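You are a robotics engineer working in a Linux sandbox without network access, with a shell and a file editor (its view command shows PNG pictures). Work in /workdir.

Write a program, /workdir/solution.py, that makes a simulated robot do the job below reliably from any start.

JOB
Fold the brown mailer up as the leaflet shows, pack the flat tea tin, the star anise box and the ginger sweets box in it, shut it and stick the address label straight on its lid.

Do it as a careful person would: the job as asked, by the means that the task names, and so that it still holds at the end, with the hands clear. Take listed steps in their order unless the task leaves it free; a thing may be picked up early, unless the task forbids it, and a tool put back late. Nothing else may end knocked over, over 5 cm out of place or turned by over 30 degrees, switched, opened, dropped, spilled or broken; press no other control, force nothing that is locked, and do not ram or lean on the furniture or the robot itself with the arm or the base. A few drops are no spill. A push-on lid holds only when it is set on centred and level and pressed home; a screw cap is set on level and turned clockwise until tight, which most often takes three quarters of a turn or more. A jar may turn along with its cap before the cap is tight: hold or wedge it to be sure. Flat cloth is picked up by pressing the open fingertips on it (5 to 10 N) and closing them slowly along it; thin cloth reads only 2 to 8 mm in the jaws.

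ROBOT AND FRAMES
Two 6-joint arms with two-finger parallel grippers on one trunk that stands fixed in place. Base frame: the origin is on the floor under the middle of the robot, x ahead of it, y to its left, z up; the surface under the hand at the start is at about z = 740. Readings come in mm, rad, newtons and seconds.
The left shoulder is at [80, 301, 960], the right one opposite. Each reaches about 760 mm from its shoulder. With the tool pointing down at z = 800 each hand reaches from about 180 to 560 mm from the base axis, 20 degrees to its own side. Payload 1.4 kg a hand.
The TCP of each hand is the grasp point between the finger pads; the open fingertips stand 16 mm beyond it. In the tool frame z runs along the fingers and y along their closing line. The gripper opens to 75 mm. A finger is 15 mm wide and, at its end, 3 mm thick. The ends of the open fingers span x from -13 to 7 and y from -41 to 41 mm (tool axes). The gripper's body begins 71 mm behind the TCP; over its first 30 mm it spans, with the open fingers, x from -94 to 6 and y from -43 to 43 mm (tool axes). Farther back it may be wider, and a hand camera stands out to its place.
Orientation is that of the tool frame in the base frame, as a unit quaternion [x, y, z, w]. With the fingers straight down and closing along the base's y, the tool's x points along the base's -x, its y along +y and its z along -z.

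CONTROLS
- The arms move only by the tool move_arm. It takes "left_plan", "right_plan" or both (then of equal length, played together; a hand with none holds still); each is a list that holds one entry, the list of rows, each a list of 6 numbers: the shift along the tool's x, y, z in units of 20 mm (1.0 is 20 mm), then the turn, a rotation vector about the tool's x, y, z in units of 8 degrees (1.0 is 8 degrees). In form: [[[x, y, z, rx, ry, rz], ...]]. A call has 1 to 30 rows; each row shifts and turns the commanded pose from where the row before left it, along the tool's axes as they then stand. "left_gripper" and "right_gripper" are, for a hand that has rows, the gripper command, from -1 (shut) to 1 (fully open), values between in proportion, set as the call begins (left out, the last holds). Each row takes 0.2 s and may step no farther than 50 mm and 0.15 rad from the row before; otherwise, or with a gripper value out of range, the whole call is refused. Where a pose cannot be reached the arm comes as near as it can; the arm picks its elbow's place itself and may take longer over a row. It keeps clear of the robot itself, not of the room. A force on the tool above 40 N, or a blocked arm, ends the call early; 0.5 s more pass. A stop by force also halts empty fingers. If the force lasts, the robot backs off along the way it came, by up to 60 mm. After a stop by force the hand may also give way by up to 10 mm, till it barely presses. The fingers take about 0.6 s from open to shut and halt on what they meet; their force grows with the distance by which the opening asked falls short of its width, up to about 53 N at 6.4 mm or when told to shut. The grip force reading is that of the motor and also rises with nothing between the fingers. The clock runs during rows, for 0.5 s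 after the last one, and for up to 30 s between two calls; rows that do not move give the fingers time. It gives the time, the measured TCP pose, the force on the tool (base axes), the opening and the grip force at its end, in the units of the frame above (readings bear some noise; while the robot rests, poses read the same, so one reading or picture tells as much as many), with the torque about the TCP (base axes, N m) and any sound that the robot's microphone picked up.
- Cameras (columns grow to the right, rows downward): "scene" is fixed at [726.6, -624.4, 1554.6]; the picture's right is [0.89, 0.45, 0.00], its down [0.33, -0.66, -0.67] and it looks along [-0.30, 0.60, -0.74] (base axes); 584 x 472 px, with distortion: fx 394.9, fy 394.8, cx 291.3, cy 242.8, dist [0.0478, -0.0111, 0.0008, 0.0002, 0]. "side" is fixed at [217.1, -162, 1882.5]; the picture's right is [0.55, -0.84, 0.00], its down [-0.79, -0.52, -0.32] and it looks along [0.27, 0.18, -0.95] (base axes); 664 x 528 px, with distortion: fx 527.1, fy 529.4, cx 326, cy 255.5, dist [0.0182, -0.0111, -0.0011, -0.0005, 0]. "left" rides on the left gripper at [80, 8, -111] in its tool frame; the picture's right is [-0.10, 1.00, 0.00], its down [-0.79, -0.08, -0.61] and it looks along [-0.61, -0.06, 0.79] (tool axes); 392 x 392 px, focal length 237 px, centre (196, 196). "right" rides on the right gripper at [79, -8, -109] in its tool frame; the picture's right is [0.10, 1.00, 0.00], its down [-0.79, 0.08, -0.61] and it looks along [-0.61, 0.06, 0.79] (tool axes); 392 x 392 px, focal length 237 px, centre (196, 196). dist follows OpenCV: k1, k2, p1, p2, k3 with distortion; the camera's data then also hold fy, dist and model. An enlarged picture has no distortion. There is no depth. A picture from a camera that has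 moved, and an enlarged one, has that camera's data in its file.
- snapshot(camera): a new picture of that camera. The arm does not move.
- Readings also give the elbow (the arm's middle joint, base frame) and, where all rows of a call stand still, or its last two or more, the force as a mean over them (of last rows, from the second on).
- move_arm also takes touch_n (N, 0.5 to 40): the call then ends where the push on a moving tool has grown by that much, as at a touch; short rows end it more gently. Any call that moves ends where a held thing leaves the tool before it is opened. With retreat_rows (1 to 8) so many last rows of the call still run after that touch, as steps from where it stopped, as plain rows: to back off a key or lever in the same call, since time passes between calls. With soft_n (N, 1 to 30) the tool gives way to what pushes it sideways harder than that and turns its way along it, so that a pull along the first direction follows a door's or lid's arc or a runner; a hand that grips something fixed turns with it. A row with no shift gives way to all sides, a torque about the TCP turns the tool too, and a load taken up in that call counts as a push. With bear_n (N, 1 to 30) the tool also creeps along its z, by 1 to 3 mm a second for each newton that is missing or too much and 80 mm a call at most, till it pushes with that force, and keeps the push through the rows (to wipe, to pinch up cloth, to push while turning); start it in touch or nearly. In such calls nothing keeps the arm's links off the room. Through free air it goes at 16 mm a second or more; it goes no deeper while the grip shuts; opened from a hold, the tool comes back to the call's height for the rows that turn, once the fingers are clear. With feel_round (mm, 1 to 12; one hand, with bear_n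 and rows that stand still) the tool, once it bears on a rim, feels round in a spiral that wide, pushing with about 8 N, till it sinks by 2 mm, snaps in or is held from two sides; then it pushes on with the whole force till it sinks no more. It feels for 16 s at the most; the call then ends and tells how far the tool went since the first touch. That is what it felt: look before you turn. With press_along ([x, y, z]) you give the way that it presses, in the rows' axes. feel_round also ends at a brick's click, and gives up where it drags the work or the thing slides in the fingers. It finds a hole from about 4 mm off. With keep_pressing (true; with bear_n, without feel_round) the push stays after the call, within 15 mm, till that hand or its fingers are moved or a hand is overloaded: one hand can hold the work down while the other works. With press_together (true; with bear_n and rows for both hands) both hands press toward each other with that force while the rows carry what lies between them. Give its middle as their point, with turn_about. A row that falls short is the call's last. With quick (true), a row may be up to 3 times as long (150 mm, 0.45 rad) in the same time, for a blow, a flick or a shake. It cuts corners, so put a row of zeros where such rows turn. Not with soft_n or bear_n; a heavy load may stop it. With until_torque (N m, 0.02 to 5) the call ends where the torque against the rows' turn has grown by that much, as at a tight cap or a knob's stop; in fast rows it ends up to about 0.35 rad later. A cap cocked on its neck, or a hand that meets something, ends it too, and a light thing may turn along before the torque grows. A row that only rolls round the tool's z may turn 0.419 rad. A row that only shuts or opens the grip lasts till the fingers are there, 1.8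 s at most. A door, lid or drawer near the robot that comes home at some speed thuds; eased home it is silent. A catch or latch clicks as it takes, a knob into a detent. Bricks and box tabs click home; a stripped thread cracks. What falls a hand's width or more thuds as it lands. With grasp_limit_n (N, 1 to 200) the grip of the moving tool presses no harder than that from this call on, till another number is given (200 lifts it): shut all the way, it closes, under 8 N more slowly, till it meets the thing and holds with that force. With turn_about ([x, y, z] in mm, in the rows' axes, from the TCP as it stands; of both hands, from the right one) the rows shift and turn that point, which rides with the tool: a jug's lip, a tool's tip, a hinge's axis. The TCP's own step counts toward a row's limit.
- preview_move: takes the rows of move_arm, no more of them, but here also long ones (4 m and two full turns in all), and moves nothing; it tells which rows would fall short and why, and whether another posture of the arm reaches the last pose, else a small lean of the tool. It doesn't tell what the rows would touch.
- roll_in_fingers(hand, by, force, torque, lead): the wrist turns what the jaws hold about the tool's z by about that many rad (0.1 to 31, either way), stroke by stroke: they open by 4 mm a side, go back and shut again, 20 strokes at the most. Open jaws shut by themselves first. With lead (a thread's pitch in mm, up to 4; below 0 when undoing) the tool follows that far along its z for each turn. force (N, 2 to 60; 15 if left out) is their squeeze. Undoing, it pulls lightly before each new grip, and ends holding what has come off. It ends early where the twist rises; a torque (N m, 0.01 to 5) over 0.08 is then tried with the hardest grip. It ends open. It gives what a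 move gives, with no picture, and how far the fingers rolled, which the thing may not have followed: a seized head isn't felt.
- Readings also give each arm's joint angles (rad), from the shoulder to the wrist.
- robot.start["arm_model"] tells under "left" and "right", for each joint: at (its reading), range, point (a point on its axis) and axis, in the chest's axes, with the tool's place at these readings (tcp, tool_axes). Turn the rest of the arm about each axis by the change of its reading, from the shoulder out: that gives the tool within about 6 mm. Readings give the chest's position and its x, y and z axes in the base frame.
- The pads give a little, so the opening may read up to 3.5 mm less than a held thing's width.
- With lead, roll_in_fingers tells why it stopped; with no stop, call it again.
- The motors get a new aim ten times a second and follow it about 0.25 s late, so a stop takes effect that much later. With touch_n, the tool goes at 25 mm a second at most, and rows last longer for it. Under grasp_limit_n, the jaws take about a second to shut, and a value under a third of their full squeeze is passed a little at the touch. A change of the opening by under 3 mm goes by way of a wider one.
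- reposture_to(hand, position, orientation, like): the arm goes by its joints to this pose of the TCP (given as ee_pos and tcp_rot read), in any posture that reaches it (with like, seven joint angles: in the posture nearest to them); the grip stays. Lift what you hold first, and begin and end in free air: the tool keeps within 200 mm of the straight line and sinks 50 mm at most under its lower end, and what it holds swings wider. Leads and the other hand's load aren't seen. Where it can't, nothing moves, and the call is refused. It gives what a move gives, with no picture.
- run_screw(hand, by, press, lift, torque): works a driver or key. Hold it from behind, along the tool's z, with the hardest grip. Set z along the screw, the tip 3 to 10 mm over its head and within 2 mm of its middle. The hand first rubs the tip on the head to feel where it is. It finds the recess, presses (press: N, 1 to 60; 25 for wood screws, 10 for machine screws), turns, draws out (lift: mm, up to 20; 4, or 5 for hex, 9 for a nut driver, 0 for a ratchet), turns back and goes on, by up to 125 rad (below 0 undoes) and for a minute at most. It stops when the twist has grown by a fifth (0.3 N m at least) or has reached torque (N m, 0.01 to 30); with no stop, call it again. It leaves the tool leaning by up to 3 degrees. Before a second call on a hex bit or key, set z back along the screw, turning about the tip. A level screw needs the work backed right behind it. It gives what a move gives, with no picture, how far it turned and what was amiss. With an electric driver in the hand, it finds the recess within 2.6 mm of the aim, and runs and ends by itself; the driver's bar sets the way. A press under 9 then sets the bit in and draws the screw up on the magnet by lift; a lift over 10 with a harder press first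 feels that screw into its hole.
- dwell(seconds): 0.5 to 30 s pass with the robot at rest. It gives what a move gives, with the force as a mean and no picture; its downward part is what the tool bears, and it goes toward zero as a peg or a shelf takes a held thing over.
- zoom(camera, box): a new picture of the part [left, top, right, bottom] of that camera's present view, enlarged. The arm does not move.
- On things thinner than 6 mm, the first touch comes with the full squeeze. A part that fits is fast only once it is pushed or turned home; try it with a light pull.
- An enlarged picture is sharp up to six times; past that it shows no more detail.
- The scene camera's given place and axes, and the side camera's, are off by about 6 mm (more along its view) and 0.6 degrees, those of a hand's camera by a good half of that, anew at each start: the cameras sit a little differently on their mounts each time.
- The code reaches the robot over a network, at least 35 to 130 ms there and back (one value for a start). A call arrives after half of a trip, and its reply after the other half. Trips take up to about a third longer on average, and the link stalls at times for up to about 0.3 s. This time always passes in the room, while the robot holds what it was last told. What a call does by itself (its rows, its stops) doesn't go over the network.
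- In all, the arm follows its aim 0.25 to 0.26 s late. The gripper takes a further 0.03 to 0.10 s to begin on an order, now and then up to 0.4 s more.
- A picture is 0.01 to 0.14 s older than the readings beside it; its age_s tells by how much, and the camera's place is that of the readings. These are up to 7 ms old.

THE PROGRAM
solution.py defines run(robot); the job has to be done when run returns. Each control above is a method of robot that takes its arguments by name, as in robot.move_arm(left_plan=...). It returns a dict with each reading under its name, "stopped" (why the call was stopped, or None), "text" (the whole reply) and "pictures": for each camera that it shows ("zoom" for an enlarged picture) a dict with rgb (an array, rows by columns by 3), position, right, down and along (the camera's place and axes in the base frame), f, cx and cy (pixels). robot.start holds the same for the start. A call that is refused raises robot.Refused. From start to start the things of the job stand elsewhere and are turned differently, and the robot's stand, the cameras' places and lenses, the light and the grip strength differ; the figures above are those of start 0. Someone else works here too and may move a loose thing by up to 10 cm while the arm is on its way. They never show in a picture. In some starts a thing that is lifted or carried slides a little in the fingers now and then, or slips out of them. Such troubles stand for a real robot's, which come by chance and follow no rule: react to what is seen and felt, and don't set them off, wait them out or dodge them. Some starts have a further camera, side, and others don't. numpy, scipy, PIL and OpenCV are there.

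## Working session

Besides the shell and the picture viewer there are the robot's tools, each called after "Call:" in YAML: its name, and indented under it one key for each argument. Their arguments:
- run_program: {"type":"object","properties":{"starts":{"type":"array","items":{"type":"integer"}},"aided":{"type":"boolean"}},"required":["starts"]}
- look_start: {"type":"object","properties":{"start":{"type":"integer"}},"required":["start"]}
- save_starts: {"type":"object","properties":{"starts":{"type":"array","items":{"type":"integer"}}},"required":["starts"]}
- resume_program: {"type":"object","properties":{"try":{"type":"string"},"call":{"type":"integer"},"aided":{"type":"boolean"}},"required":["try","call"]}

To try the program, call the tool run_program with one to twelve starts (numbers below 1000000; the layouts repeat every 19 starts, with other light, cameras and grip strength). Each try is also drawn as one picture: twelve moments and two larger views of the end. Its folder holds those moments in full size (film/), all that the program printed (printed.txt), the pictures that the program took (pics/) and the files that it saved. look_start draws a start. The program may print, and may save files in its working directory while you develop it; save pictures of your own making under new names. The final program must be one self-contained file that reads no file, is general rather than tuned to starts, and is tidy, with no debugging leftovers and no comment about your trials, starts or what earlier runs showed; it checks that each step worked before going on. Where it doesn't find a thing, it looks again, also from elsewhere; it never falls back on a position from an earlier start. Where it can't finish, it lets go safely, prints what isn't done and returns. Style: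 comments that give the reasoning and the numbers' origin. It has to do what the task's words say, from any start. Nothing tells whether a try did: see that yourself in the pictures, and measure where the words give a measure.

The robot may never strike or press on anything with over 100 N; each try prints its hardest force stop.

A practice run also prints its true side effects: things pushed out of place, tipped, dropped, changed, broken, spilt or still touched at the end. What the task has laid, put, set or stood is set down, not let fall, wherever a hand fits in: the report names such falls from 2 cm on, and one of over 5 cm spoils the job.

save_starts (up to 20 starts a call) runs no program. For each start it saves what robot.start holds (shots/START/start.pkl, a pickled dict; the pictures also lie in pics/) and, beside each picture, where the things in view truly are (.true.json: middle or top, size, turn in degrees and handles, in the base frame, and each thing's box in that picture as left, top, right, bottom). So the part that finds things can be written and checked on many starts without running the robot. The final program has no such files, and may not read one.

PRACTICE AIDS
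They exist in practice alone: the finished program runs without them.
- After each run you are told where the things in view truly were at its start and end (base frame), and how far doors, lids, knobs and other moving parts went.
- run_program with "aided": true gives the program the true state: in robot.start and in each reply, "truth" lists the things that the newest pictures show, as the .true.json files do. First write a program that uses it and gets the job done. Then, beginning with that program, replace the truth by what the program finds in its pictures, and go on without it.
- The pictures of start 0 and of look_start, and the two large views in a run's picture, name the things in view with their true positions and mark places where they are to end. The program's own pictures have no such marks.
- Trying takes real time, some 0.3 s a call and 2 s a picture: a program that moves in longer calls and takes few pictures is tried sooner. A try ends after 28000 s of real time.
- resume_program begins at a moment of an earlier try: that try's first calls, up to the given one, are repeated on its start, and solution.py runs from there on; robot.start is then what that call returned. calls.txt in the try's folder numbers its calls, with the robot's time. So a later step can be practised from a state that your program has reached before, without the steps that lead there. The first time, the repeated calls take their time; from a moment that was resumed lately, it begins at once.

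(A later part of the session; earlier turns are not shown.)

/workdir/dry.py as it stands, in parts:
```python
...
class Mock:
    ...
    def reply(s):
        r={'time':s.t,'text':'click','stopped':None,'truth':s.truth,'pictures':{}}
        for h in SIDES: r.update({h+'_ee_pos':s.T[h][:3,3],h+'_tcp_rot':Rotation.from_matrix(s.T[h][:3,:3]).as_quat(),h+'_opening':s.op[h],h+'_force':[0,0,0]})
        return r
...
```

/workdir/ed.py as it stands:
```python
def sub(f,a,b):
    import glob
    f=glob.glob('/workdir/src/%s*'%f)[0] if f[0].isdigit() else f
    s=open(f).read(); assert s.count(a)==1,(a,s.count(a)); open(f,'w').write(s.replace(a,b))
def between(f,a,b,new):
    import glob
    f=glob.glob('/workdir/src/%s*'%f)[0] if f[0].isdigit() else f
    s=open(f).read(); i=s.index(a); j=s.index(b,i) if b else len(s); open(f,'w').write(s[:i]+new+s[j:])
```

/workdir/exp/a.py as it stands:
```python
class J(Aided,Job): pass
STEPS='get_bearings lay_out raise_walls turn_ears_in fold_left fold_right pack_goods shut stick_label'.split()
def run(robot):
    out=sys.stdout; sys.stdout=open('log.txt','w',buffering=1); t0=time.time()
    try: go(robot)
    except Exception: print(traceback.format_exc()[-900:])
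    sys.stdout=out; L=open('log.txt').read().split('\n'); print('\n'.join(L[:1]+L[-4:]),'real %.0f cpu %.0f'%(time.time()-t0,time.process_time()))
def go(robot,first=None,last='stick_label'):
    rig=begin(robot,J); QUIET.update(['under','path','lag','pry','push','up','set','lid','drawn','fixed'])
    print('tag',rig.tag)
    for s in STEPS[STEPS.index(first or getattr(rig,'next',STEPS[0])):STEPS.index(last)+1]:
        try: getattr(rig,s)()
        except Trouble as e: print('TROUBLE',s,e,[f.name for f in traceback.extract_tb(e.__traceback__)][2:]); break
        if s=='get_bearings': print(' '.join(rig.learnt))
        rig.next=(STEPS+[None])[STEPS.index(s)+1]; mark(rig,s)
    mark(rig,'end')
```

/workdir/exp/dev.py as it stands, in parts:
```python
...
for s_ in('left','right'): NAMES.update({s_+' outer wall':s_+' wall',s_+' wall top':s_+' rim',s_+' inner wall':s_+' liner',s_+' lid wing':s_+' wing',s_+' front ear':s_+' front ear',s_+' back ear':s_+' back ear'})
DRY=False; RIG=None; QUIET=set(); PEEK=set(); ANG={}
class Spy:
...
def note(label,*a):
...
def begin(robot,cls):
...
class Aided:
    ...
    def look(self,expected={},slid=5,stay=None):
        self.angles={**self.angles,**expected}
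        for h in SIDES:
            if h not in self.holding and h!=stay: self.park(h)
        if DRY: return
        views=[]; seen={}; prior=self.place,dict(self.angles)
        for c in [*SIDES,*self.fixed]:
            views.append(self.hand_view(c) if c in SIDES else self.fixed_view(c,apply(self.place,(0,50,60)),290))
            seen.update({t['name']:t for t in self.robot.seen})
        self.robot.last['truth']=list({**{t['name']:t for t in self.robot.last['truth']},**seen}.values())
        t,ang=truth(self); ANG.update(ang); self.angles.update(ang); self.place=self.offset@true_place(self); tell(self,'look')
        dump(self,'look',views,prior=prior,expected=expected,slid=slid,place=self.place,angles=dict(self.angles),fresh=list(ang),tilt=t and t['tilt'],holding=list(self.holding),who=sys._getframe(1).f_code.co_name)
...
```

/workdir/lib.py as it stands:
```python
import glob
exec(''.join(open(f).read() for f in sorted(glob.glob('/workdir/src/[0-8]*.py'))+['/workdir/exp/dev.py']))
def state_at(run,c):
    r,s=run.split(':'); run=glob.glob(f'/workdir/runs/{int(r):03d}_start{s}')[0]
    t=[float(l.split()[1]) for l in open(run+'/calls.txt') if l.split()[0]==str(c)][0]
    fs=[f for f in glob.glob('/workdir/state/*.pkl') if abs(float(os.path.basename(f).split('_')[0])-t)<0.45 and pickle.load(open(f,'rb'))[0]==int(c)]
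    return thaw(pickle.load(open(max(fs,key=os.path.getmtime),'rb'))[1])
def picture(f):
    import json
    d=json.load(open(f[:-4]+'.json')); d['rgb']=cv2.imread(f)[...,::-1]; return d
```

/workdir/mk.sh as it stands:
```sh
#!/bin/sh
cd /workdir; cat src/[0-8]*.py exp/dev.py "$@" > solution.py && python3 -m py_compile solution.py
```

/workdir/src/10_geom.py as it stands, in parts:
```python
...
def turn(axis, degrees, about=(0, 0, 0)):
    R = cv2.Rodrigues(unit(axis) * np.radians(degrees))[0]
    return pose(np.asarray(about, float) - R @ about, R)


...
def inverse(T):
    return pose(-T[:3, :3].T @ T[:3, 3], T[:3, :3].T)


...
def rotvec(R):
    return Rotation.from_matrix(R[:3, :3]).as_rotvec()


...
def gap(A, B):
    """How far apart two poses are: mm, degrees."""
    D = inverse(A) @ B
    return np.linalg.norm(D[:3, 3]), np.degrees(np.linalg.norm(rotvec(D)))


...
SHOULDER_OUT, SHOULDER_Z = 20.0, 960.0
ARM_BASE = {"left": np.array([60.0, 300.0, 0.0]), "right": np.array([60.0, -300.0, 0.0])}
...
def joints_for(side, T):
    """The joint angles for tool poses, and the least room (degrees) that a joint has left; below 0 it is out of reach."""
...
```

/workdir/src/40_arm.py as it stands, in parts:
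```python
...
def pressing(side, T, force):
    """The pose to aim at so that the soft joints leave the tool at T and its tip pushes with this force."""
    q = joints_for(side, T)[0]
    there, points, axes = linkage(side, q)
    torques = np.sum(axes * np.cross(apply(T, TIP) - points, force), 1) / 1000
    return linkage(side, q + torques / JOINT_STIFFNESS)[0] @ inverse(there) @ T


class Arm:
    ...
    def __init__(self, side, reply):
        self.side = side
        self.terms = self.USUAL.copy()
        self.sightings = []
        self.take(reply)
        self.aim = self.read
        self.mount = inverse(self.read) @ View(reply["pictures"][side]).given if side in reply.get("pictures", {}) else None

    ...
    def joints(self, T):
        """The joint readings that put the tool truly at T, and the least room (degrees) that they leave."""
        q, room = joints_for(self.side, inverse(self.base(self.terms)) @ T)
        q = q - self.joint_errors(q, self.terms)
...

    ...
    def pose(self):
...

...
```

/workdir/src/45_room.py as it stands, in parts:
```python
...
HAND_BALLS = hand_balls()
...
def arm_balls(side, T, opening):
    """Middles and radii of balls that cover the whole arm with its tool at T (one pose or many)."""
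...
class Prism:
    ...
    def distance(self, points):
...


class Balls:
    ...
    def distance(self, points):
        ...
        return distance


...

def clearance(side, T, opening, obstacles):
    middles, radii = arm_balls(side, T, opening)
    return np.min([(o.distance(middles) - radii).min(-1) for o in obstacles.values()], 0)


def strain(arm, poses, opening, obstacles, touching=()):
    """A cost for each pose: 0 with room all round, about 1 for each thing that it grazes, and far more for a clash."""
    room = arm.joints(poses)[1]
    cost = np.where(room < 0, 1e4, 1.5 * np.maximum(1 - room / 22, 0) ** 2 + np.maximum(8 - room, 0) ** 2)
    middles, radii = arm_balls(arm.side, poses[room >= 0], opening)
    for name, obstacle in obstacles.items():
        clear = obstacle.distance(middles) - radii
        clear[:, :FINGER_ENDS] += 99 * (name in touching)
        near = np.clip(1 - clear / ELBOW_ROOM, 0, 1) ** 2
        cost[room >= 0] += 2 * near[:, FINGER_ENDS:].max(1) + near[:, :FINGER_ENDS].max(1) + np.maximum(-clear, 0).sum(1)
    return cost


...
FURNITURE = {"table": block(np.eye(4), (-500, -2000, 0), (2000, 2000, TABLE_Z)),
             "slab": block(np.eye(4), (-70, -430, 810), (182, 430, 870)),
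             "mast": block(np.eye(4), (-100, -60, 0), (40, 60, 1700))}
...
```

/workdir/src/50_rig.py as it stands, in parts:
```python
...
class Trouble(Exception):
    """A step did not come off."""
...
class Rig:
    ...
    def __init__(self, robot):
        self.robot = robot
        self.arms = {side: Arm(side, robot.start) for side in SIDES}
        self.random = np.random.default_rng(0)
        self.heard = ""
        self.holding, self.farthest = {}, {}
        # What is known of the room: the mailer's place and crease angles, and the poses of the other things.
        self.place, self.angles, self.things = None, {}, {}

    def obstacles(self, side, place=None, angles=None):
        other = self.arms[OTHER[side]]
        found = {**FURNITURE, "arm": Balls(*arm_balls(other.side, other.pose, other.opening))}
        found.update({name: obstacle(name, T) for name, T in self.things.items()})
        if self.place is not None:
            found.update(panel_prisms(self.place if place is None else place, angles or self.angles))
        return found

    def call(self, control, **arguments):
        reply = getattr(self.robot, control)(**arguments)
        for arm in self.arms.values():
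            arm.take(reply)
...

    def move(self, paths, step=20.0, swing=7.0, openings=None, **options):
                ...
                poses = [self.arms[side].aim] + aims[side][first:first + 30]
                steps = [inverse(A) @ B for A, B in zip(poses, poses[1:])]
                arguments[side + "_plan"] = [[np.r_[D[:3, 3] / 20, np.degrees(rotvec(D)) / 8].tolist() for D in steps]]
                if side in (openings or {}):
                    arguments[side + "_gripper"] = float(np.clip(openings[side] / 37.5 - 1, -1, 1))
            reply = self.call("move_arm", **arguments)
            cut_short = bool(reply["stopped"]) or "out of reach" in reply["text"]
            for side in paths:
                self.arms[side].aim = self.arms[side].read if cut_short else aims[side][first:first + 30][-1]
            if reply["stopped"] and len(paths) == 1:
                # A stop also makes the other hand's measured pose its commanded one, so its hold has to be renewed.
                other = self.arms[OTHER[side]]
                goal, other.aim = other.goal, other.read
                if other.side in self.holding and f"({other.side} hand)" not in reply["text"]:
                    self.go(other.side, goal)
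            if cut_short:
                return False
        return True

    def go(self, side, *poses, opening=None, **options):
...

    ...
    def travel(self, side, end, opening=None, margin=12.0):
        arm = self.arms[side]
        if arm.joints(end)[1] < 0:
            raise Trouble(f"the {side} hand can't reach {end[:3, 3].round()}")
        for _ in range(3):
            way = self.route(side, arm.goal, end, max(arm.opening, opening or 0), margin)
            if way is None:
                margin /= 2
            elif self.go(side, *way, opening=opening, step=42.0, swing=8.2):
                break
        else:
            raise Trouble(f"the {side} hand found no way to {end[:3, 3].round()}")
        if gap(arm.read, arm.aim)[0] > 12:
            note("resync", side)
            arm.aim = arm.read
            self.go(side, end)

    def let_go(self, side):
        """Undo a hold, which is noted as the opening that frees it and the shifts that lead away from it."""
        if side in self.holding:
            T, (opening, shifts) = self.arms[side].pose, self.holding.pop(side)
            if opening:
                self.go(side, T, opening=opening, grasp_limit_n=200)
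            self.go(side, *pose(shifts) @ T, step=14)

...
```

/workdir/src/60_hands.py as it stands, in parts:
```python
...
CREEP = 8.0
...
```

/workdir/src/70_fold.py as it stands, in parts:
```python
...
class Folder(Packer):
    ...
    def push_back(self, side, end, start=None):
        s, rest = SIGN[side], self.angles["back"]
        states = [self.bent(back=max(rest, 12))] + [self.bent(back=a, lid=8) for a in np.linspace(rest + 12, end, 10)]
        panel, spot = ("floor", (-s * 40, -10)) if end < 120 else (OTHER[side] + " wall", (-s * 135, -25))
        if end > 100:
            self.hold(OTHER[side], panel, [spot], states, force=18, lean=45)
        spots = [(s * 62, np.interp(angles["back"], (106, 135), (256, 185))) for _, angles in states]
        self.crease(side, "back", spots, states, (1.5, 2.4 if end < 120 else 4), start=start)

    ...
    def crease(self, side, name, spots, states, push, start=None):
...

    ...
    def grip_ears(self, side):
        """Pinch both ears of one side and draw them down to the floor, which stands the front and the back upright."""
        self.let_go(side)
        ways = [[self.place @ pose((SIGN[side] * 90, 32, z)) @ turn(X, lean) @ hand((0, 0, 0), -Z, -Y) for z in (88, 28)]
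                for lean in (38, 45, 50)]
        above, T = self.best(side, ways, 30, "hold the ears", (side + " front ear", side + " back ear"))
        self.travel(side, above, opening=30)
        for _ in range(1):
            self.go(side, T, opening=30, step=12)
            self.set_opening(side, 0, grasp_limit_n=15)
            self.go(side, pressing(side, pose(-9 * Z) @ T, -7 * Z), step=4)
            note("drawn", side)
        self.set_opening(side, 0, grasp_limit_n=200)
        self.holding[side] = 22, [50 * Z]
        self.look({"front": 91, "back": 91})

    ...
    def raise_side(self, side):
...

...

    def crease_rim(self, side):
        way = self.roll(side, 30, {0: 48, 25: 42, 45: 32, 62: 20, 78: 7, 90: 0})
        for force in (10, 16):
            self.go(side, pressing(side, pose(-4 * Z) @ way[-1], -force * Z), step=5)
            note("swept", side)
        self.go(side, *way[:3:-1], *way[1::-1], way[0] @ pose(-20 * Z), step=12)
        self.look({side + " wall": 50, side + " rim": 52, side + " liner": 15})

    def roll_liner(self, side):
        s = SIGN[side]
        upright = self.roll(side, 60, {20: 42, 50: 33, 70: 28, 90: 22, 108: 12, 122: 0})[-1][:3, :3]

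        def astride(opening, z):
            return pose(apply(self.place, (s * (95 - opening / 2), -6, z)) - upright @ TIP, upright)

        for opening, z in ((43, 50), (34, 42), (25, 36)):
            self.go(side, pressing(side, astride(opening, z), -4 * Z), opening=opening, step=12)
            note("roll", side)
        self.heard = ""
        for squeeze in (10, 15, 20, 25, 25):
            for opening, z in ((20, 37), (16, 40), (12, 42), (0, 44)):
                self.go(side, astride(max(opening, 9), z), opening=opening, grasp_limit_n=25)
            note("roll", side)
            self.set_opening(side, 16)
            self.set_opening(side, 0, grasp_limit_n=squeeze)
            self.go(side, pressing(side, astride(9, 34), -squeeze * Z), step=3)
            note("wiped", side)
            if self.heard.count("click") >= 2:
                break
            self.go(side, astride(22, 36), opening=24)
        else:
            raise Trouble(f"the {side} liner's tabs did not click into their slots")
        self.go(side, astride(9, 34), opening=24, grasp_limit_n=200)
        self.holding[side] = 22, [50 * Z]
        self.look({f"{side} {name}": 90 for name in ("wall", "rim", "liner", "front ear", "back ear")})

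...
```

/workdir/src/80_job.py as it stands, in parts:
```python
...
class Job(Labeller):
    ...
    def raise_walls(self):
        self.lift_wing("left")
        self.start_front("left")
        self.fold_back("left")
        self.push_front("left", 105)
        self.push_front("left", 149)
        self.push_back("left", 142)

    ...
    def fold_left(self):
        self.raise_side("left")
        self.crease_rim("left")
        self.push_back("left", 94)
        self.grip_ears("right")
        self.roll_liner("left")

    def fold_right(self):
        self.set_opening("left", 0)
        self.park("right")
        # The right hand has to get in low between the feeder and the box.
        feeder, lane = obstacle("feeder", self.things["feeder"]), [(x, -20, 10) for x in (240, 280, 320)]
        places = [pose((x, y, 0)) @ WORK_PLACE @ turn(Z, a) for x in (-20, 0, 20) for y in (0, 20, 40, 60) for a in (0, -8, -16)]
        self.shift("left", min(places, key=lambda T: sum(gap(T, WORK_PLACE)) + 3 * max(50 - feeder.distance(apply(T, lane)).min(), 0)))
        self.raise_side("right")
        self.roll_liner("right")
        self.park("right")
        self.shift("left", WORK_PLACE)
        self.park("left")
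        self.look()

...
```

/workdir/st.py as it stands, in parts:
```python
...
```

```bash
cd /workdir && for s in 41 56; do echo "=== $s"; sed -n '/== lay_out/,/== turn_ears/p' runs/049_start$s/log.txt | cut -c1-160; done; echo == 50;  sed -n '/== get_b/,$p' runs/049_start50/log.txt | cut -c1-160 | grep -v found; echo == 47; cat runs/049_start47/log.txt | cut -c1-160 | tail -7; echo == 49; sed -n '/== get_b/,$p' runs/049_start49/log.txt | cut -c1-160
```

```text
=== 41
#189 == lay_out t=364:
#200 look: box 417,93,742 y-85 Lwing=9
#207 swept: box 395,89,787 y-86 tilt50 back=8 front=49 Lwing=24 lid=4 |l tip -119,75,216 err -3,2,-5 F -1,2,0
    l fold the flap cost max 4.9 at 0, mean 3.3
#217 look: box 415,91,746 y-86 tilt4 back=-0 front=20 Lwing=12 lid=1
    l fold the flap cost max 4.2 at 1, mean 0.9
#221 swept: box 418,89,741 y-88 back=107 lid=8 |l tip -64,-4,184 err -2,1,-3 F -3,7,-1
#227 look: back=46 lid=1
    l fold the front cost max 3.1 at 0, mean 0.5
#233 swept: front=104 |l tip -69,-46,61 err -5,-7,-5 F -4,-6,3
#239 look: front=51
#245 swept: box 423,90,741 y-90 back=45 front=140 LFear=-5 RFear=-6 |l tip 2,-15,36 err 2,7,14 F -2,-8,14
#252 look: front=84 LFear=-1 RFear=-1
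#259 swept: box 422,91,742 y-90 lid=17 RBear=-4 |l tip -64,-46,76 err 2,0,5 F 0,2,4
#266 look: back=80 lid=4 RBear=-1
#267 == raise_walls t=599:
    l hold the front wall cost max 1.6 at 0, mean 1.6
#276 look: box 420,92,742 y-90 back=78 front=90 LBear=-1
#279 swept: box 417,93,742 y-89 back=69 RBear=145 |r tip 58,42,40 err -1,-1,0 F 2,-4,1
#286 look: box 419,93,742 y-89 RBear=85
#289 swept: box 423,94,742 y-89 RFear=148 |r tip 58,-30,29 err -0,3,0 F 1,3,2
#296 look: RFear=88
#301 look: box 404,111,742 y-81 Rwall=13
    r hold the front wall cost max 2.1 at 3, mean 2.0
#311 look: box 405,111,742 y-81 lid=3 Rliner=1 Rrim=1
#314 swept: box 404,108,742 y-81 LBear=142 |l tip -62,46,40 err -2,-2,-0 F -2,0,2
#321 look: box 405,108,742 y-81 LBear=83
#324 swept: box 407,108,742 y-82 LFear=146 |l tip -61,-32,28 err -3,1,-1 F -1,-3,2
#331 look: box 407,109,742 y-81 LFear=86
#336 look: box 402,114,742 y-81
#337 == turn_ears_in t=755:
=== 56
#206 == lay_out t=403:
#217 look: box 419,115,742 y-83 Lwing=12
#224 swept: box 397,111,787 y-84 tilt50 back=9 front=49 Lwing=27 lid=4 |l tip -118,74,221 err -1,3,-2 F -4,7,-1
    l fold the flap cost max 4.3 at 0, mean 2.5
#234 look: box 418,112,747 y-84 tilt5 back=-0 front=20 Lwing=14 lid=1
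    l fold the flap cost max 3.6 at 1, mean 0.8
#238 swept: box 422,110,741 y-87 back=107 lid=7 |l tip -64,-4,188 err -1,3,2 F -1,4,-0
#244 look: back=46 lid=1
    l fold the front cost max 3.1 at 0, mean 0.6
#250 swept: front=106 |l tip -67,-43,66 err -4,-8,-2 F -1,-5,-1
#256 look: front=52
#262 swept: box 423,110,741 y-88 back=45 front=141 LFear=-5 RFear=-7 |l tip 4,-13,36 err -2,4,12 F -1,-12,15
#269 look: box 423,111,741 y-88 front=85 RFear=-5
#276 swept: lid=14 RBear=-3 |l tip -63,-43,79 err 3,3,8 F -1,4,0
#283 look: box 422,111,742 y-88 back=80 lid=1 RBear=-1
#284 == raise_walls t=626:
    l hold the front wall cost max 1.6 at 0, mean 1.6
#293 look: box 421,111,742 y-88 back=78 front=90 LBear=-1
#296 swept: box 420,113,742 y-87 back=69 RBear=142 |r tip 61,44,41 err 2,1,1 F 2,-2,0
#303 look: RBear=83
#306 swept: box 426,114,742 y-87 RFear=148 |r tip 59,-30,30 err 2,3,-0 F 3,-5,2
#313 look: box 425,114,742 y-87 RFear=88
#318 look: box 407,110,742 y-81 back=70 Rwall=13
    r hold the front wall cost max 2.2 at 3, mean 2.0
#328 look: box 408,110,742 y-82 Rliner=1 Rrim=1
#331 swept: box 409,108,741 y-82 back=69 LBear=144 |l tip -60,48,44 err -0,1,4 F -2,-2,2
#338 look: LBear=85 lid=0
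#341 swept: box 412,108,742 y-83 LFear=143 |l tip -61,-29,31 err -1,2,1 F -1,1,0
#348 look: box 412,108,741 y-82 LFear=85
#353 look: box 407,115,742 y-81
#354 == turn_ears_in t=783:
== 50
#82 == get_bearings t=175:
#87 gripped: |l tip -351,53,29 err -2,3,0 F -0,-1,-1 op 44.4
#98 gripped: |l tip -219,196,29 err -2,1,-0 F 1,-6,-1 op 47.4
#120 look: box 357,134,742 y-89
#137 look: box 420,122,742 y-81
#153 look: box 426,123,742 y-79
#170 look:
#187 look: box 427,123,742 y-79
#188 == lay_out t=354:
#199 look:
#211 look: box 428,123,742 y-79
#223 look: box 428,124,742 y-80
#235 look: Lwing=12
    l fold the left wing cost max 1.8 at 3, mean 0.9
#243 swept: box 429,125,742 y-80 Lwing=8 |l tip -117,72,224 err -1,2,1 F -4,8,-2
    l fold the flap cost max 3.1 at 0, mean 2.2
#253 look: box 429,126,742 y-80
    l fold the flap cost max 2.7 at 1, mean 0.7
#257 swept: |l tip -63,-3,188 err -1,3,1 F -2,5,-1
#263 look:
    l fold the front cost max 161.0 at 0, mean 23.3
TROUBLE raise_walls the left hand has no room to fold the front ['push_front', 'crease', 'sweep', 'stroke', 'checked']
#267 == end t=562: box 429,126,741 y-80 Lwing=8
== 47
    found ginger err 2,-0,-1 sh 71,64,67,67
    found flat t err 2,1,1 sh 69,49,97,76
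  #31 right hand out of reach, approached as far as the arm can: row 1 (row 1: the arm would meet the robot's body; short by 6.0 mm and 0.07 rad)
  #32 right hand out of reach, approached as far as the arm can: row 1 (row 1: the arm would meet the robot's body; short by 5.0 mm and 0.07 rad)
  #33 right hand out of reach, approached as far as the arm can: row 1 (row 1: the arm would meet the robot's body; short by 6.0 mm and 0.07 rad)
TROUBLE get_bearings the right hand found no way to [ 286. -348.  986.] ['survey', 'watch', 'aim_camera', 'travel']
#34 == end t=60: box 420,-100,741 y-52
== 49
#89 == get_bearings t=198:
    found ginger err 3,2,3 sh 65
    found ginger err 1,3,2 sh 64
    found ginger err 1,0,4 sh 64
    found ginger err 1,1,3 sh 64
    found ginger err 2,-0,6 sh 63
    found ginger err 2,0,3 sh 64
    found ginger err 5,3,3 sh 65
TROUBLE lay_out the ginger sweets box could not be picked up ['clear_table', 'transfer', 'take']
#125 == end t=319: box 459,90,742 y-118
```

```bash
cd /workdir && export OMP_NUM_THREADS=1; sed -n '189,200p' runs/049_start50/calls.txt | tr '\n' ';'; echo; python3 st.py 49:50 right 190; python3 st.py 49:50 left 191 192 193 204 205 216 217 228 229 236 237 240 241 242 243; echo; python3 st.py 49:41 left 192 193 194 201 202;  echo; python3 st.py 49:56 left 209 210 211 218 219; grep -h "^l[0-9]\|^offset" runs/049_start50/log.txt; python3 st.py 49:47 right 29 31 32 33;  python3 st.py 49:49 left 90 91 92
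```

```text
189 359.2 s move_arm;190 362.7 s move_arm;191 369.1 s move_arm;192 371.5 s move_arm;193 375.1 s move_arm;194 376.2 s move_arm;195 382.1 s move_arm;196 382.1 s snapshot;197 382.2 s snapshot;198 382.3 s zoom;199 382.4 s zoom;200 384.5 s move_arm;
190 tip [ 51.9 193.6  -2.4] goal [ 70.5 160.4 -42.3] q [ 32.7  79.2  45.   14.6   1.9 -54.7] dq [-0.1 -1.4  0.1 -9.   1.3 -2. ] [ 3.   1.5 11.8]
191 tip [-151.2  202.2   24. ] goal [-149.9  198.4   21.4] q [ 18.3  80.5  37.6  52.3 -54.8  11. ] dq [-0.1  0.3 -1.7  0.7  0.7 -0.3] [-9.7 -4.4  2.5]
192 tip [-132.   201.    12.9] goal [-125.   198.4   10.8] q [ 15.6  78.8  43.9  44.1 -54.4  15.6] dq [ 0.5  0.2 -1.8  2.   1.2 -0.8] [ 5.5  8.  -0.2]
193 tip [-116.4  201.8   49.7] goal [-113.1  198.4   49.3] q [ 14.3  72.9  46.9  45.2 -54.2  17.8] dq [ 0.1  0.8 -2.5  1.8  1.1 -0.7] [ 4.2  1.4 -2.1]
204 tip [-130.8  201.4   13.3] goal [-123.   198.4   10.8] q [ 15.4  78.5  44.4  43.5 -54.4  16. ] dq [ 0.6  0.3 -2.   2.1  1.1 -0.8] [4.7 9.9 0.6]
205 tip [-115.   201.1   49.4] goal [-112.3  198.4   48.5] q [ 14.3  72.9  47.1  44.8 -54.2  17.9] dq [ 0.1  0.5 -1.7  1.3  0.7 -0.6] [ 6.6  2.1 -1.2]
216 tip [-132.6  200.8   12.9] goal [-127.   198.4   10.8] q [ 15.8  79.3  42.7  45.1 -54.5  15.1] dq [ 0.5  0.5 -2.   1.8  0.6 -0.8] [6.6 6.8 0.1]
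217 tip [-117.   201.4   50.4] goal [-114.   198.4   50.1] q [ 14.4  73.2  46.   45.9 -54.2  17.5] dq [ 0.1  0.8 -2.5  1.8  1.1 -0.7] [ 0.   0.5 -1.1]
228 tip [-130.7  201.4   12.8] goal [-121.   198.4   10.8] q [ 15.1  79.2  43.   44.2 -54.4  16. ] dq [ 0.8 -0.2 -1.   1.3  1.2 -0.9] [ 6.7 12.2  1.2]
229 tip [-120.8  202.5   45. ] goal [-111.5  198.4   47.6] q [ 14.1  73.8  45.6  45.6 -54.2  17.8] dq [ 0.5  0.2 -1.4  1.   2.3 -0.9] [3.6 6.5 0.1]
236 tip [-161.5  204.2   33.9] goal [-158.4  196.8   29.6] q [ 18.7  83.1  29.3  59.6 -54.    6.6] dq [ 0.1  2.  -5.5  2.2  0.4 -0.9] [-7.3 -2.4  3. ]
237 tip [-163.2  201.1   17.4] goal [-160.  197.   15.] q [ 19.1  86.7  26.3  59.7 -54.9   8.3] dq [ 0.2  2.3 -5.5  2.8  0.4 -0.4] [-5.2 -2.6  1.7]
240 tip [-133.9  200.9    6.6] goal [-132.   197.     2.2] q [ 16.2  82.9  37.3  48.3 -54.6  13.4] dq [ 0.1  0.6 -2.5  1.5  0.2 -0.2] [ 5.6  3.  -0.8]
241 tip [-134.   200.8    6.7] goal [-132.   197.     2.2] q [ 16.2  82.9  37.3  48.3 -54.6  13.4] dq [ 0.1  0.5 -2.4  1.5  0.2 -0.2] [ 2.1  0.6 -1. ]
242 tip [-116.4  129.6  179.9] goal [-115.9  127.3  177.4] q [ 18.7  52.9  72.8  53.4 -69.8  46.4] dq [ 0.   0.3 -1.3  1.   0.1 -0.4] [ 6.   3.9 -0.5]
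243 tip [-117.2   72.3  224. ] goal [-116.2   70.   222.7] q [ 19.9  37.4  89.3  55.5 -69.4  43.1] dq [ 0.1  0.3 -1.1  0.7  0.2 -0.5] [ 7.   5.2 -2.1]

192 tip [-151.4  197.4   20. ] goal [-150.1  199.1   21.4] q [ 11.9  81.5  36.9  48.1 -52.7  18.1] dq [ 0.1 -0.2  0.5  0.2  0.3 -0.7] [-9.5 -2.6  4.1]
193 tip [-132.4  200.2   12.5] goal [-125.2  199.1   10.8] q [  9.3  80.1  42.7  40.3 -52.   22.3] dq [ 0.7 -0.2 -0.3  0.7  0.1 -0.7] [3.6 8.4 3.7]
194 tip [-123.9  201.2   41.6] goal [-113.3  199.1   49.3] q [  8.   74.1  45.9  41.4 -51.6  24.3] dq [ 0.7  0.4 -0.4  0.6  2.1 -1.4] [ 3.2  7.2 -0.8]
201 tip [-161.4  195.9   13.4] goal [-160.  197.   15.] q [ 12.9  83.6  33.9  50.5 -53.   16.2] dq [ 0.1 -0.2  0.6 -0.2  0.2 -0.4] [10.4  3.2 -4. ]
202 tip [-135.1  197.4    2.6] goal [-132.   197.     2.2] q [ 10.   81.6  41.4  41.2 -52.3  20.9] dq [ 0.3 -0.1 -0.   0.2  0.1 -0.5] [10.2  3.4 -2.7]

209 tip [-152.2  201.6   22.6] goal [-150.1  199.1   21.4] q [ 15.4  77.3  44.9  44.1 -53.8  16.8] dq [ 0.1  0.9 -2.6  1.9  0.4 -0.6] [-10.8  -4.5   2.8]
210 tip [-132.   201.4   11.5] goal [-125.2  199.1   10.8] q [ 12.8  76.2  50.   36.5 -53.2  21.2] dq [ 0.6  0.6 -1.9  1.9  0.6 -0.8] [-6.3  5.2  3.4]
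211 tip [-122.2  202.7   44. ] goal [-113.3  199.1   49.3] q [ 11.5  70.4  52.9  37.9 -52.8  23.2] dq [ 0.5  1.1 -2.6  2.3  2.2 -1.2] [3.8 6.  0.1]
218 tip [-160.4  198.7   15.4] goal [-160.  197.   15.] q [ 16.5  79.2  42.3  46.4 -54.1  14.8] dq [-0.1  1.  -2.4  1.7  0.3 -0.5] [-11.3  -5.5   3.1]
219 tip [-132.5  197.2    2.4] goal [-132.   197.     2.2] q [ 13.5  77.8  48.6  37.5 -53.4  19.7] dq [ 0.   0.6 -1.6  1.6  0.1 -0.6] [ 6.1  3.8 -2.9]
offset -9,-1 0.1
l10/2.7 l11/1.2 l7/1.0 r6/3.9 r7/0.9 r6/0.7 l1/0.5 l3/0.7 l2/0.3 l2/0.4 l2/0.3 l2/0.3 l1/0.2 l2/0.2 l1/0.2 l1/0.3 r1/0.3 r0/0.4 r4/0.4 r3/0.3 r2/0.2 r3/0.6 r2/0.2 r2/0.3 r1/0.4 r1/0.2
90 tip [-316.6  145.7   41.6] goal [-317.4  143.5   40.9] q [ 0.8 72.5 42.7 17.3 -1.6  2. ] dq [-0.1  0.7 -1.5  0.9 -0.4 -0.1] [ 7.1  0.3 -1.6]
91 tip [-318.7  148.2   16.7] goal [-310.6  131.4   -0.4] q [ 0.8 75.5 44.  16.5 -1.6  2. ] dq [-0.1  0.  -1.3 -3.5 -0.1 -0.1] [-5.4  0.   6.1]
92 tip [-260.7   38.9   38.6] goal [-260.6   37.8   41. ] q [  1.   44.6  98.3 -10.3  -1.8   1.9] dq [-0.   0.5 -0.1 -0.5  0.   0.2] [-0.4 -1.2 -2.7]Traceback (most recent call last):
  File "/workdir/st.py", line 8, in <module>
    n,st=pickle.load(open(max(fs,key=os.path.getmtime),'rb')); st=thaw(st); a=st['arms'][side]; B=inverse(st['place'])
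                          ~~~^^^^^^^^^^^^^^^^^^^^^^^^^
ValueError: max() iterable argument is empty
```

```bash
cd /workdir && export OMP_NUM_THREADS=1; grep -n "reach\|stopped" runs/049_start*/log.txt | grep -v "held thing" | cut -c1-170; cat > /tmp/t.py <<'E'
exec(open('lib.py').read())
for run,side,cs in (('49:47','right',(28,29,30,31,32,33)),('49:50','left',(2,9,10)),('48:41','right',(22,23,24,25,26,56,57,58,59,60))):
    for c in cs:
        try: st=state_at(run,c)
        except Exception: continue
        a=st['arms'][side]; q=joints_for(side,a.read)[0]; m,r=arm_balls(side,a.read,75); n=len(HAND_BALLS)
        D=np.linalg.norm(m[:n+2,None]-m[None,n+2:n+7],axis=2)-r[:n+2,None]; i,j=np.unravel_index(D.argmin(),D.shape)
        ax=np.linalg.norm((m[:n+2]-ARM_BASE[side])[:,:2],axis=1)-r[:n+2]; k=ax.argmin()
        print(run,c,np.degrees(q),a.read[:3,3],'upper %.0f'%D.min(),HAND_BALLS[min(i,n-1),:3],j,'axis %.0f z %.0f'%(ax[k],m[k,2]),HAND_BALLS[min(k,n-1),:3],'slab %.0f'%(FURNITURE['slab'].distance(m)-r).min())
E
python3 /tmp/t.py
```

```text
runs/049_start39/log.txt:75:  #368 stopped in row 1 (left hand): the force on the tool passed its limit at 47 N
runs/049_start39/log.txt:77:  #370 stopped in row 2 (left hand): the force on the tool passed its limit at 48 N
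runs/049_start41/log.txt:7:  #24 right hand out of reach, approached as far as the arm can: row 16 (row 16: the arm would meet the robot's body; short by 3.0 mm and 0.105
runs/049_start41/log.txt:8:  #25 right hand out of reach, approached as far as the arm can: row 1 (row 1: the arm would meet the robot's body; short by 11.0 mm and 0.105 
runs/049_start41/log.txt:11:  #58 right hand out of reach, approached as far as the arm can: row 2 (row 2: the arm would meet the robot's body; short by 2.0 mm and 0.105 
runs/049_start41/log.txt:12:  #59 right hand out of reach, approached as far as the arm can: row 1 (row 1: the arm would meet the robot's body; short by 7.0 mm and 0.052 
runs/049_start41/log.txt:13:  #60 right hand out of reach, approached as far as the arm can: row 1 (row 1: the arm would meet the robot's body; short by 8.0 mm and 0.087 
runs/049_start45/log.txt:4:  #11 left hand out of reach, approached as far as the arm can: row 22 (row 22: the arm would meet the robot's body; short by 1.0 mm and 0.087 
runs/049_start45/log.txt:5:  #12 left hand out of reach, approached as far as the arm can: row 1 (row 1: the arm would meet the robot's body; short by 6.0 mm and 0.14 rad
runs/049_start47/log.txt:7:  #31 right hand out of reach, approached as far as the arm can: row 1 (row 1: the arm would meet the robot's body; short by 6.0 mm and 0.07 ra
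runs/049_start47/log.txt:8:  #32 right hand out of reach, approached as far as the arm can: row 1 (row 1: the arm would meet the robot's body; short by 5.0 mm and 0.07 ra
runs/049_start47/log.txt:9:  #33 right hand out of reach, approached as far as the arm can: row 1 (row 1: the arm would meet the robot's body; short by 6.0 mm and 0.07 ra
runs/049_start49/log.txt:4:  #12 left hand out of reach, approached as far as the arm can: row 3 (row 3: the arm would meet the robot's body; short by 1.0 mm and 0.087 ra
runs/049_start50/log.txt:4:  #9 left hand out of reach, approached as far as the arm can: row 15 (row 15: the arm would meet the robot's body; short by 3.0 mm and 0.052 r
runs/049_start56/log.txt:81:  #445 stopped in row 16 (left hand): the force on the tool passed its limit at 40 N
49:47 30 [-12.5 -11.5 112.2  68.7  -0.2  -9.5] [ 277.3 -341.3  988.2] upper 103 [  80.    0. -111.] 1 axis 101 z 1083 [  80.    0. -111.] slab 102
49:47 31 [-63.5  -8.7 139.7  86.   64.6   1.6] [ 230.1 -305.6 1015. ] upper 47 [  80.    0. -111.] 2 axis 42 z 1100 [  80.    0. -111.] slab 69
49:47 32 [ -1.6 -24.9 114.8  57.1   3.1   2.3] [ 307.7 -299.7 1034.2] upper 120 [  80.    0. -111.] 0 axis 96 z 1084 [  80.    0. -111.] slab 98
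49:47 33 [-63.5  -8.6 139.7  86.   64.5   1.5] [ 230.1 -305.7 1014.8] upper 47 [  80.    0. -111.] 2 axis 42 z 1100 [  80.    0. -111.] slab 69
49:50 2 [  3.7 -23.1 121.5  58.4 -26.6 -46.1] [295.3 268.9 996.6] upper 143 [  80.    0. -111.] 0 axis 139 z 1042 [  80.    0. -111.] slab 99
49:50 9 [-29.  -63.6 162.9  31.7  -4.7 -96.8] [268.8 218.4 941.5] upper 103 [ -44.    0. -166.] 0 axis 49 z 1103 [  80.    0. -111.] slab 51
49:50 10 [ -12.4   17.7   86.6   76.7  -10.4 -104.9] [413.6 234.5 963.7] upper 230 [ -44.    0. -166.] 4 axis 284 z 1030 [-80.  -11.8 -54. ] slab 100
48:41 22 [ 44.1  17.6  83.2  62.9 -32.8  57.6] [ 420.1 -120.3 1032.6] upper 223 [  80.    0. -111.] 4 axis 304 z 1145 [  80.    0. -111.] slab 100
48:41 24 [-21.9 -16.7 137.   67.2  40.1  36.1] [ 206.3 -264.6  929.8] upper 43 [  80.    0. -111.] 0 axis 45 z 992 [  80.    0. -111.] slab 38
48:41 25 [-21.9 -16.7 137.   67.2  40.1  36.1] [ 206.2 -264.6  929.8] upper 42 [  80.    0. -111.] 0 axis 44 z 992 [  80.    0. -111.] slab 38
48:41 26 [ -1.8  26.   76.6  77.5  37.9 -13.7] [ 408.1 -200.2 1003.9] upper 147 [  80.    0. -111.] 3 axis 249 z 1103 [  80.    0. -111.] slab 97
48:41 56 [ 14.7 -47.3 162.1  24.2  29.  -32.2] [ 210.4 -156.2  909.1] upper 95 [  80.    0. -111.] 0 axis 76 z 954 [  80.    0. -111.] slab 25
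48:41 58 [ 14.8 -43.8 160.4  23.7  30.6 -24.2] [ 213.5 -155.9  909. ] upper 90 [  80.    0. -111.] 0 axis 68 z 949 [  80.    0. -111.] slab 33
48:41 59 [ 14.7 -43.7 160.3  23.8  30.7 -24.1] [ 213.3 -155.8  909. ] upper 90 [  80.    0. -111.] 0 axis 68 z 949 [  80.    0. -111.] slab 33
48:41 60 [ 14.8 -43.7 160.3  23.8  30.7 -24.2] [ 213.3 -155.7  909. ] upper 90 [  80.    0. -111.] 0 axis 68 z 949 [  80.    0. -111.] slab 33
```

```bash
cd /workdir && export OMP_NUM_THREADS=1; cat > exp/b.py <<'E'
class J(Aided,Job): pass
def run(robot):
    rig=begin(robot,J); a=rig.arms['left']; b=rig.arms['right']; print(robot.start['left_ee_pos'],robot.start['left_tcp_rot'])
    T0=a.goal
    def probe(l):
        s=l
        for d,r in (((150,0,-100),0),((0,200,-80),30),((0,0,0),0)):
            rig.go('left',pose(d)@T0@turn(Z,r),step=40); s+=' | %s %s'%((a.read-a.aim)[:3,3].round(1),np.degrees(rotvec(a.read@inverse(a.aim))).round(1))
        print(s,'R',(b.read-b.aim)[:3,3].round(1))
    def re(T):
        t=rig.robot.t; r=rig.call('reposture_to',hand='left',position=T[:3,3].tolist(),orientation=Rotation.from_matrix(T[:3,:3]).as_quat().tolist()); a.aim=T; print('re',rig.robot.t-t,(a.read-a.aim)[:3,3].round(1))
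    rig.go('right',pose((30,-100,-30))@b.goal)
    probe('first')
    re(a.aim); probe('re')
    T=a.aim; rig.call('move_arm',left_plan=[[[.3,.2,0,0,.3,.3]]]); probe('spoilt')
    re(T); probe('re')
    rig.call('move_arm',left_plan=[[[1,0,2,0,0,0]]]); re(T); probe('re2')
    rig.call('move_arm',left_plan=[[[-1,0,-2,0,0,0]]]); re(T); probe('re3')
E
./mk.sh exp/b.py
```

```text
(no output)
```

Call:
run_program:
  starts: [50]
  aided: true

```text
start 50: the program ran to its end; ended at 40 s after 26 calls; force stops 0; side effects: none; picture: runs/050_start50/film.png
truly, at the start (base frame, mm): brown mailer middle [344.0, 92.0, 741.0], turned -97.0 degrees; flat tea tin middle [301.0, 560.0, 748.0], turned -135.0 degrees; brown mailer inside top [348.0, 91.0, 743.0], turned -97.0 degrees; star anise box middle [436.0, 432.0, 748.0], turned 154.0 degrees; ginger sweets box middle [563.0, 283.0, 748.0], turned 60.0 degrees; address label middle [409.0, -266.0, 815.0], turned -65.0 degrees; brown mailer right front ear middle [239.0, -13.0, 741.0], turned to -0.0 degrees (shut 90.0, open 0.0); brown mailer right outer wall middle [329.0, -36.0, 741.0], turned to -0.0 degrees (shut 90.0, open 0.0); brown mailer right wall top middle [325.0, -73.0, 741.0], turned to 0.0 degrees (shut 90.0, open 0.0); brown mailer right inner wall middle [320.0, -110.0, 741.0], turned to 0.0 degrees (shut 90.0, open 0.0); brown mailer front wall middle [252.0, 102.0, 741.0], turned to 0.0 degrees (shut 90.0, open 0.0); brown mailer right back ear middle [422.0, -35.0, 741.0], turned to 0.0 degrees (shut 90.0, open 0.0); brown mailer back wall middle [437.0, 81.0, 741.0], turned to -0.0 degrees (shut 90.0, open 0.0); brown mailer left inner wall middle [368.0, 293.0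, 741.0], turned to 0.0 degrees (shut 90.0, open 0.0); brown mailer left wall top middle [364.0, 256.0, 741.0], turned to 0.0 degrees (shut 90.0, open 0.0); brown mailer right lid wing middle [516.0, -37.0, 741.0], turned to 0.0 degrees (shut 90.0, open 0.0)
truly, at the end (base frame, mm): brown mailer middle [344.0, 92.0, 741.0], turned -97.0 degrees; flat tea tin middle [301.0, 560.0, 748.0], turned -135.0 degrees; brown mailer inside top [348.0, 91.0, 743.0], turned -97.0 degrees; star anise box middle [436.0, 432.0, 748.0], turned 154.0 degrees; ginger sweets box middle [563.0, 283.0, 748.0], turned 60.0 degrees; address label middle [409.0, -266.0, 815.0], turned -65.0 degrees; brown mailer right inner wall middle [320.0, -110.0, 741.0], turned to 0.0 degrees (shut 90.0, open 0.0); brown mailer right wall top middle [325.0, -73.0, 741.0], turned to 0.0 degrees (shut 90.0, open 0.0); brown mailer right outer wall middle [329.0, -36.0, 741.0], turned to -0.0 degrees (shut 90.0, open 0.0); brown mailer right front ear middle [239.0, -13.0, 741.0], turned to -0.0 degrees (shut 90.0, open 0.0); brown mailer right back ear middle [422.0, -35.0, 741.0], turned to 0.0 degrees (shut 90.0, open 0.0); label feeder middle [444.0, -250.0, 777.0], turned -65.0 degrees; brown mailer right lid wing middle [516.0, -37.0, 741.0], turned to 0.0 degrees (shut 90.0, open 0.0); brown mailer left inner wall middle [368.0, 293.0, 741.0], turned to 0.0 degrees (shut 90.0, open 0.0); brown mailer front wall middle [252.0, 102.0, 741.0], turned to 0.0 degrees (shut 90.0, open 0.0); brown mailer back wall middle [437.0, 81.0, 741.0], turned to -0.0 degrees (shut 90.0, open 0.0)
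truly, parts that move: brown mailer right front ear turns from 90 (shut) to 0 (open) degrees: -0 at the start, -0 to -0 on the way, -0 at the end; brown mailer right outer wall turns from 90 (shut) to 0 (open) degrees: -0 at the start, -0 to -0 on the way, -0 at the end; brown mailer right wall top turns from 90 (shut) to 0 (open) degrees: 0 at the start, 0 to 0 on the way, 0 at the end; brown mailer right inner wall turns from 90 (shut) to 0 (open) degrees: 0 at the start, 0 to 0 on the way, 0 at the end; brown mailer front wall turns from 90 (shut) to 0 (open) degrees: 0 at the start, 0 to 0 on the way, 0 at the end; brown mailer right back ear turns from 90 (shut) to 0 (open) degrees: 0 at the start, 0 to 0 on the way, 0 at the end; brown mailer back wall turns from 90 (shut) to 0 (open) degrees: -0 at the start, -0 to -0 on the way, -0 at the end; brown mailer left inner wall turns from 90 (shut) to 0 (open) degrees: 0 at the start, 0 to 0 on the way, 0 at the end
[294.9, 389.4, 1015.5] [-0.002, 1.0, 0.001, 0.001]
first | [ 1.1 -0.3 -0.8] [ 0.  -0.1 -0.1] | [ 0.8 -0.3 -0.8] [0.2 0.  0.2] | [ 1.4  0.1 -0.3] [-0.2 -0.1 -0.5] R [ 0.3 -1.7  0.1]
re 0.7000000000000002 [ 0.3  0.4 -0.5]
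re | [ 0.4 -0.2  0.8] [-0.2 -0.2 -0. ] | [0.5 0.8 1.1] [ 0.2  0.  -0. ] | [ 0.  -0.4 -1. ] [-0.2 -0.2 -0.1] R [ 0.2 -1.6  0.2]
spoilt | [-10.7  -4.   -6.9] [-0.2  2.4 -2.3] | [-0.5  4.1  0.6] [ 0.   2.3 -2.4] | [-5.9  4.9 -1.6] [-0.1  2.4 -2.6] R [ 0.2 -1.6  0.2]
re 0.7999999999999972 [-0.4  0.7 -0.1]
re | [0.1 0.  1.4] [ 0.1 -0.2  0.1] | [-0.   0.7  0. ] [-0.   0.2  0.1] | [-0.7  0.3 -0.8] [-0.3 -0.1 -0. ] R [ 0.2 -1.6  0.2]
re 1.0 [ 0.1 -0.2  0.1]
re2 | [ 0.1 -0.1  0.9] [-0.1 -0.2 -0. ] | [-0.2 -0.9 -1.1] [-0.2  0.2  0.1] | [ 0.4 -0.4  0.2] [-0.3 -0.1 -0. ] R [ 0.2 -1.5  0.3]
  #22 left hand out of reach, approached as far as the arm can: row 1 (row 1: joint 4 at its end (1 is at the shoulder); short by 25.0 mm and 0.0 rad)
re 0.8999999999999986 [ 0.1 -0.7 -0.5]
re3 | [ 0.   0.7 -0.1] [-0.1 -0.1 -0.1] | [ 0.7 -0.  -0.6] [-0.1  0.1  0.1] | [ 0.1  0.4 -0.2] [-0.1  0.2 -0.1] R [ 0.2 -1.5  0.3]
```

```bash
cd /workdir && export OMP_NUM_THREADS=1; cat > /tmp/e.py <<'E'
from ed import *
between('45','def clearance(','    for name, obstacle in obstacles.items():','''def own_clearance(side, middles, radii):
    """How far the hand is from where the robot stops it: 70 mm off the axis of its shoulder, 50 off the upper arm's."""
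    n = len(HAND_BALLS)
    hand, size = middles[..., n - 1::-4, :], radii[n - 1::-4]
    upper_arm = np.linalg.norm(hand[..., None, :] - middles[..., None, n + 2:n + 7, :], axis=-1).min(-1) - 50
    shoulder = np.linalg.norm(hand - ARM_BASE[side] - np.minimum(hand[..., 2:], SHOULDER_Z) * Z, axis=-1) - 70
    return (np.minimum(upper_arm, shoulder) - size).min(-1)


def clearance(side, T, opening, obstacles):
    middles, radii = arm_balls(side, T, opening)
    return np.min([own_clearance(side, middles, radii)] + [(o.distance(middles) - radii).min(-1) for o in obstacles.values()], 0)


def strain(arm, poses, opening, obstacles, touching=()):
    """A cost for each pose: 0 with room all round, about 1 for each thing that it grazes, and far more for a clash."""
    room = arm.joints(poses)[1]
    cost = np.where(room < 0, 1e4, 1.5 * np.maximum(1 - room / 22, 0) ** 2 + np.maximum(8 - room, 0) ** 2)
    middles, radii = arm_balls(arm.side, poses[room >= 0], opening)
    cost[room >= 0] += np.maximum(12 - own_clearance(arm.side, middles, radii), 0)
''')
sub('40','''        self.aim = self.read
''','''        # The rows of a move are steps from the last commanded pose, which is not told and so has to be tracked.
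        self.aim, self.astray = self.read, True
''')
sub('50','''aims[side][first:first + 30][-1]
''','''aims[side][first:first + 30][-1]
                self.arms[side].astray |= "out of reach" in reply["text"]
''')
between('50','        if gap(arm.read, arm.aim)[0] > 12','    def let_go','''        if arm.astray or gap(arm.read, arm.aim)[0] > 6:
            note("resync", side)
            self.call("reposture_to", hand=side, position=arm.aim[:3, 3].tolist(),
                      orientation=Rotation.from_matrix(arm.aim[:3, :3]).as_quat().tolist())
            arm.astray = False

''')
sub('exp/dev.py','self.angles.update(ang);','self.angles.update({**ANG,**expected,**ang});')
sub('70','''(106, 135), (256, 185))) for _, angles in states]
        self.crease(side, "back", spots, states, (1.5, 2.4 if end < 120 else 4), start=start)''','''(106, 135), (256, 140))) for _, angles in states]
        self.crease(side, "back", spots, states, (1.5, 2.4 if end < 120 else 8), start=start)''')
between('70','    def crease_rim','    def roll_liner','')
between('70','        for opening, z in ((43, 50)','        else:\n            raise Trouble(f"the {side} liner','''        self.heard = ""
        for opening, z in ((43, 50), (34, 42), (25, 34), (19, 27), (14, 21), (0, 16)):
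            self.go(side, pressing(side, astride(max(opening, 9), z), -5 * Z), opening=opening, step=4, grasp_limit_n=15)
            note("roll", side)
            if opening == 25 and VARIANT % 2:
                self.call("dwell", seconds=CREEP)
        for squeeze in (10, 15, 20, 25):
            if self.heard.count("click") >= 2:
                break
            self.go(side, astride(16, 18), opening=16)
            self.go(side, astride(12, 30))
            self.go(side, astride(9, 30), opening=0, grasp_limit_n=squeeze)
            note("roll", side)
            self.go(side, pressing(side, astride(9, 20), -squeeze * Z), step=3)
            note("wiped", side)
''')
sub('70','astride(9, 34), opening=24','astride(9, 20), opening=24')
sub('70','''22, [50 * Z]
        self.look({f"{side} {name}"''','''22, [65 * Z]
        self.look({f"{side} {name}"''')
sub('80','self.push_back("left", 142)','self.push_back("left", 149)')
sub('80','''        self.crease_rim("left")
        self.push_back("left", 94)
        self.grip_ears("right")
''','''        self.push_back("left", 94)
''')
sub('80','''        self.raise_side("right")
''','''        self.raise_side("right")
''')
sub('exp/a.py','''    print('tag',rig.tag)''','''    global VARIANT,CREEP; VARIANT=int(rig.tag[-4:])//2; CREEP=(8.0,20.0)[VARIANT//2%2]
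    print('tag',rig.tag,'hold',VARIANT%2,'creep',CREEP)''')
sub('exp/dev.py','DRY=False;','DRY=False; VARIANT=0;')
E
PYTHONPATH=. python3 /tmp/e.py; grep -n "reposture\|def dwell" dry2.py dry.py; python3 -c "
for t in (8606,1048,1553,1446,5071,3252,2754,2630): print(t,t//2%2,t//4%2)"
```

```text
dry.py:29:    def dwell(s,seconds): s.n+=1; s.t+=seconds; return s.reply()
8606 1 1
1048 0 0
1553 0 0
1446 1 1
5071 1 1
3252 0 1
2754 1 0
2630 1 1
```

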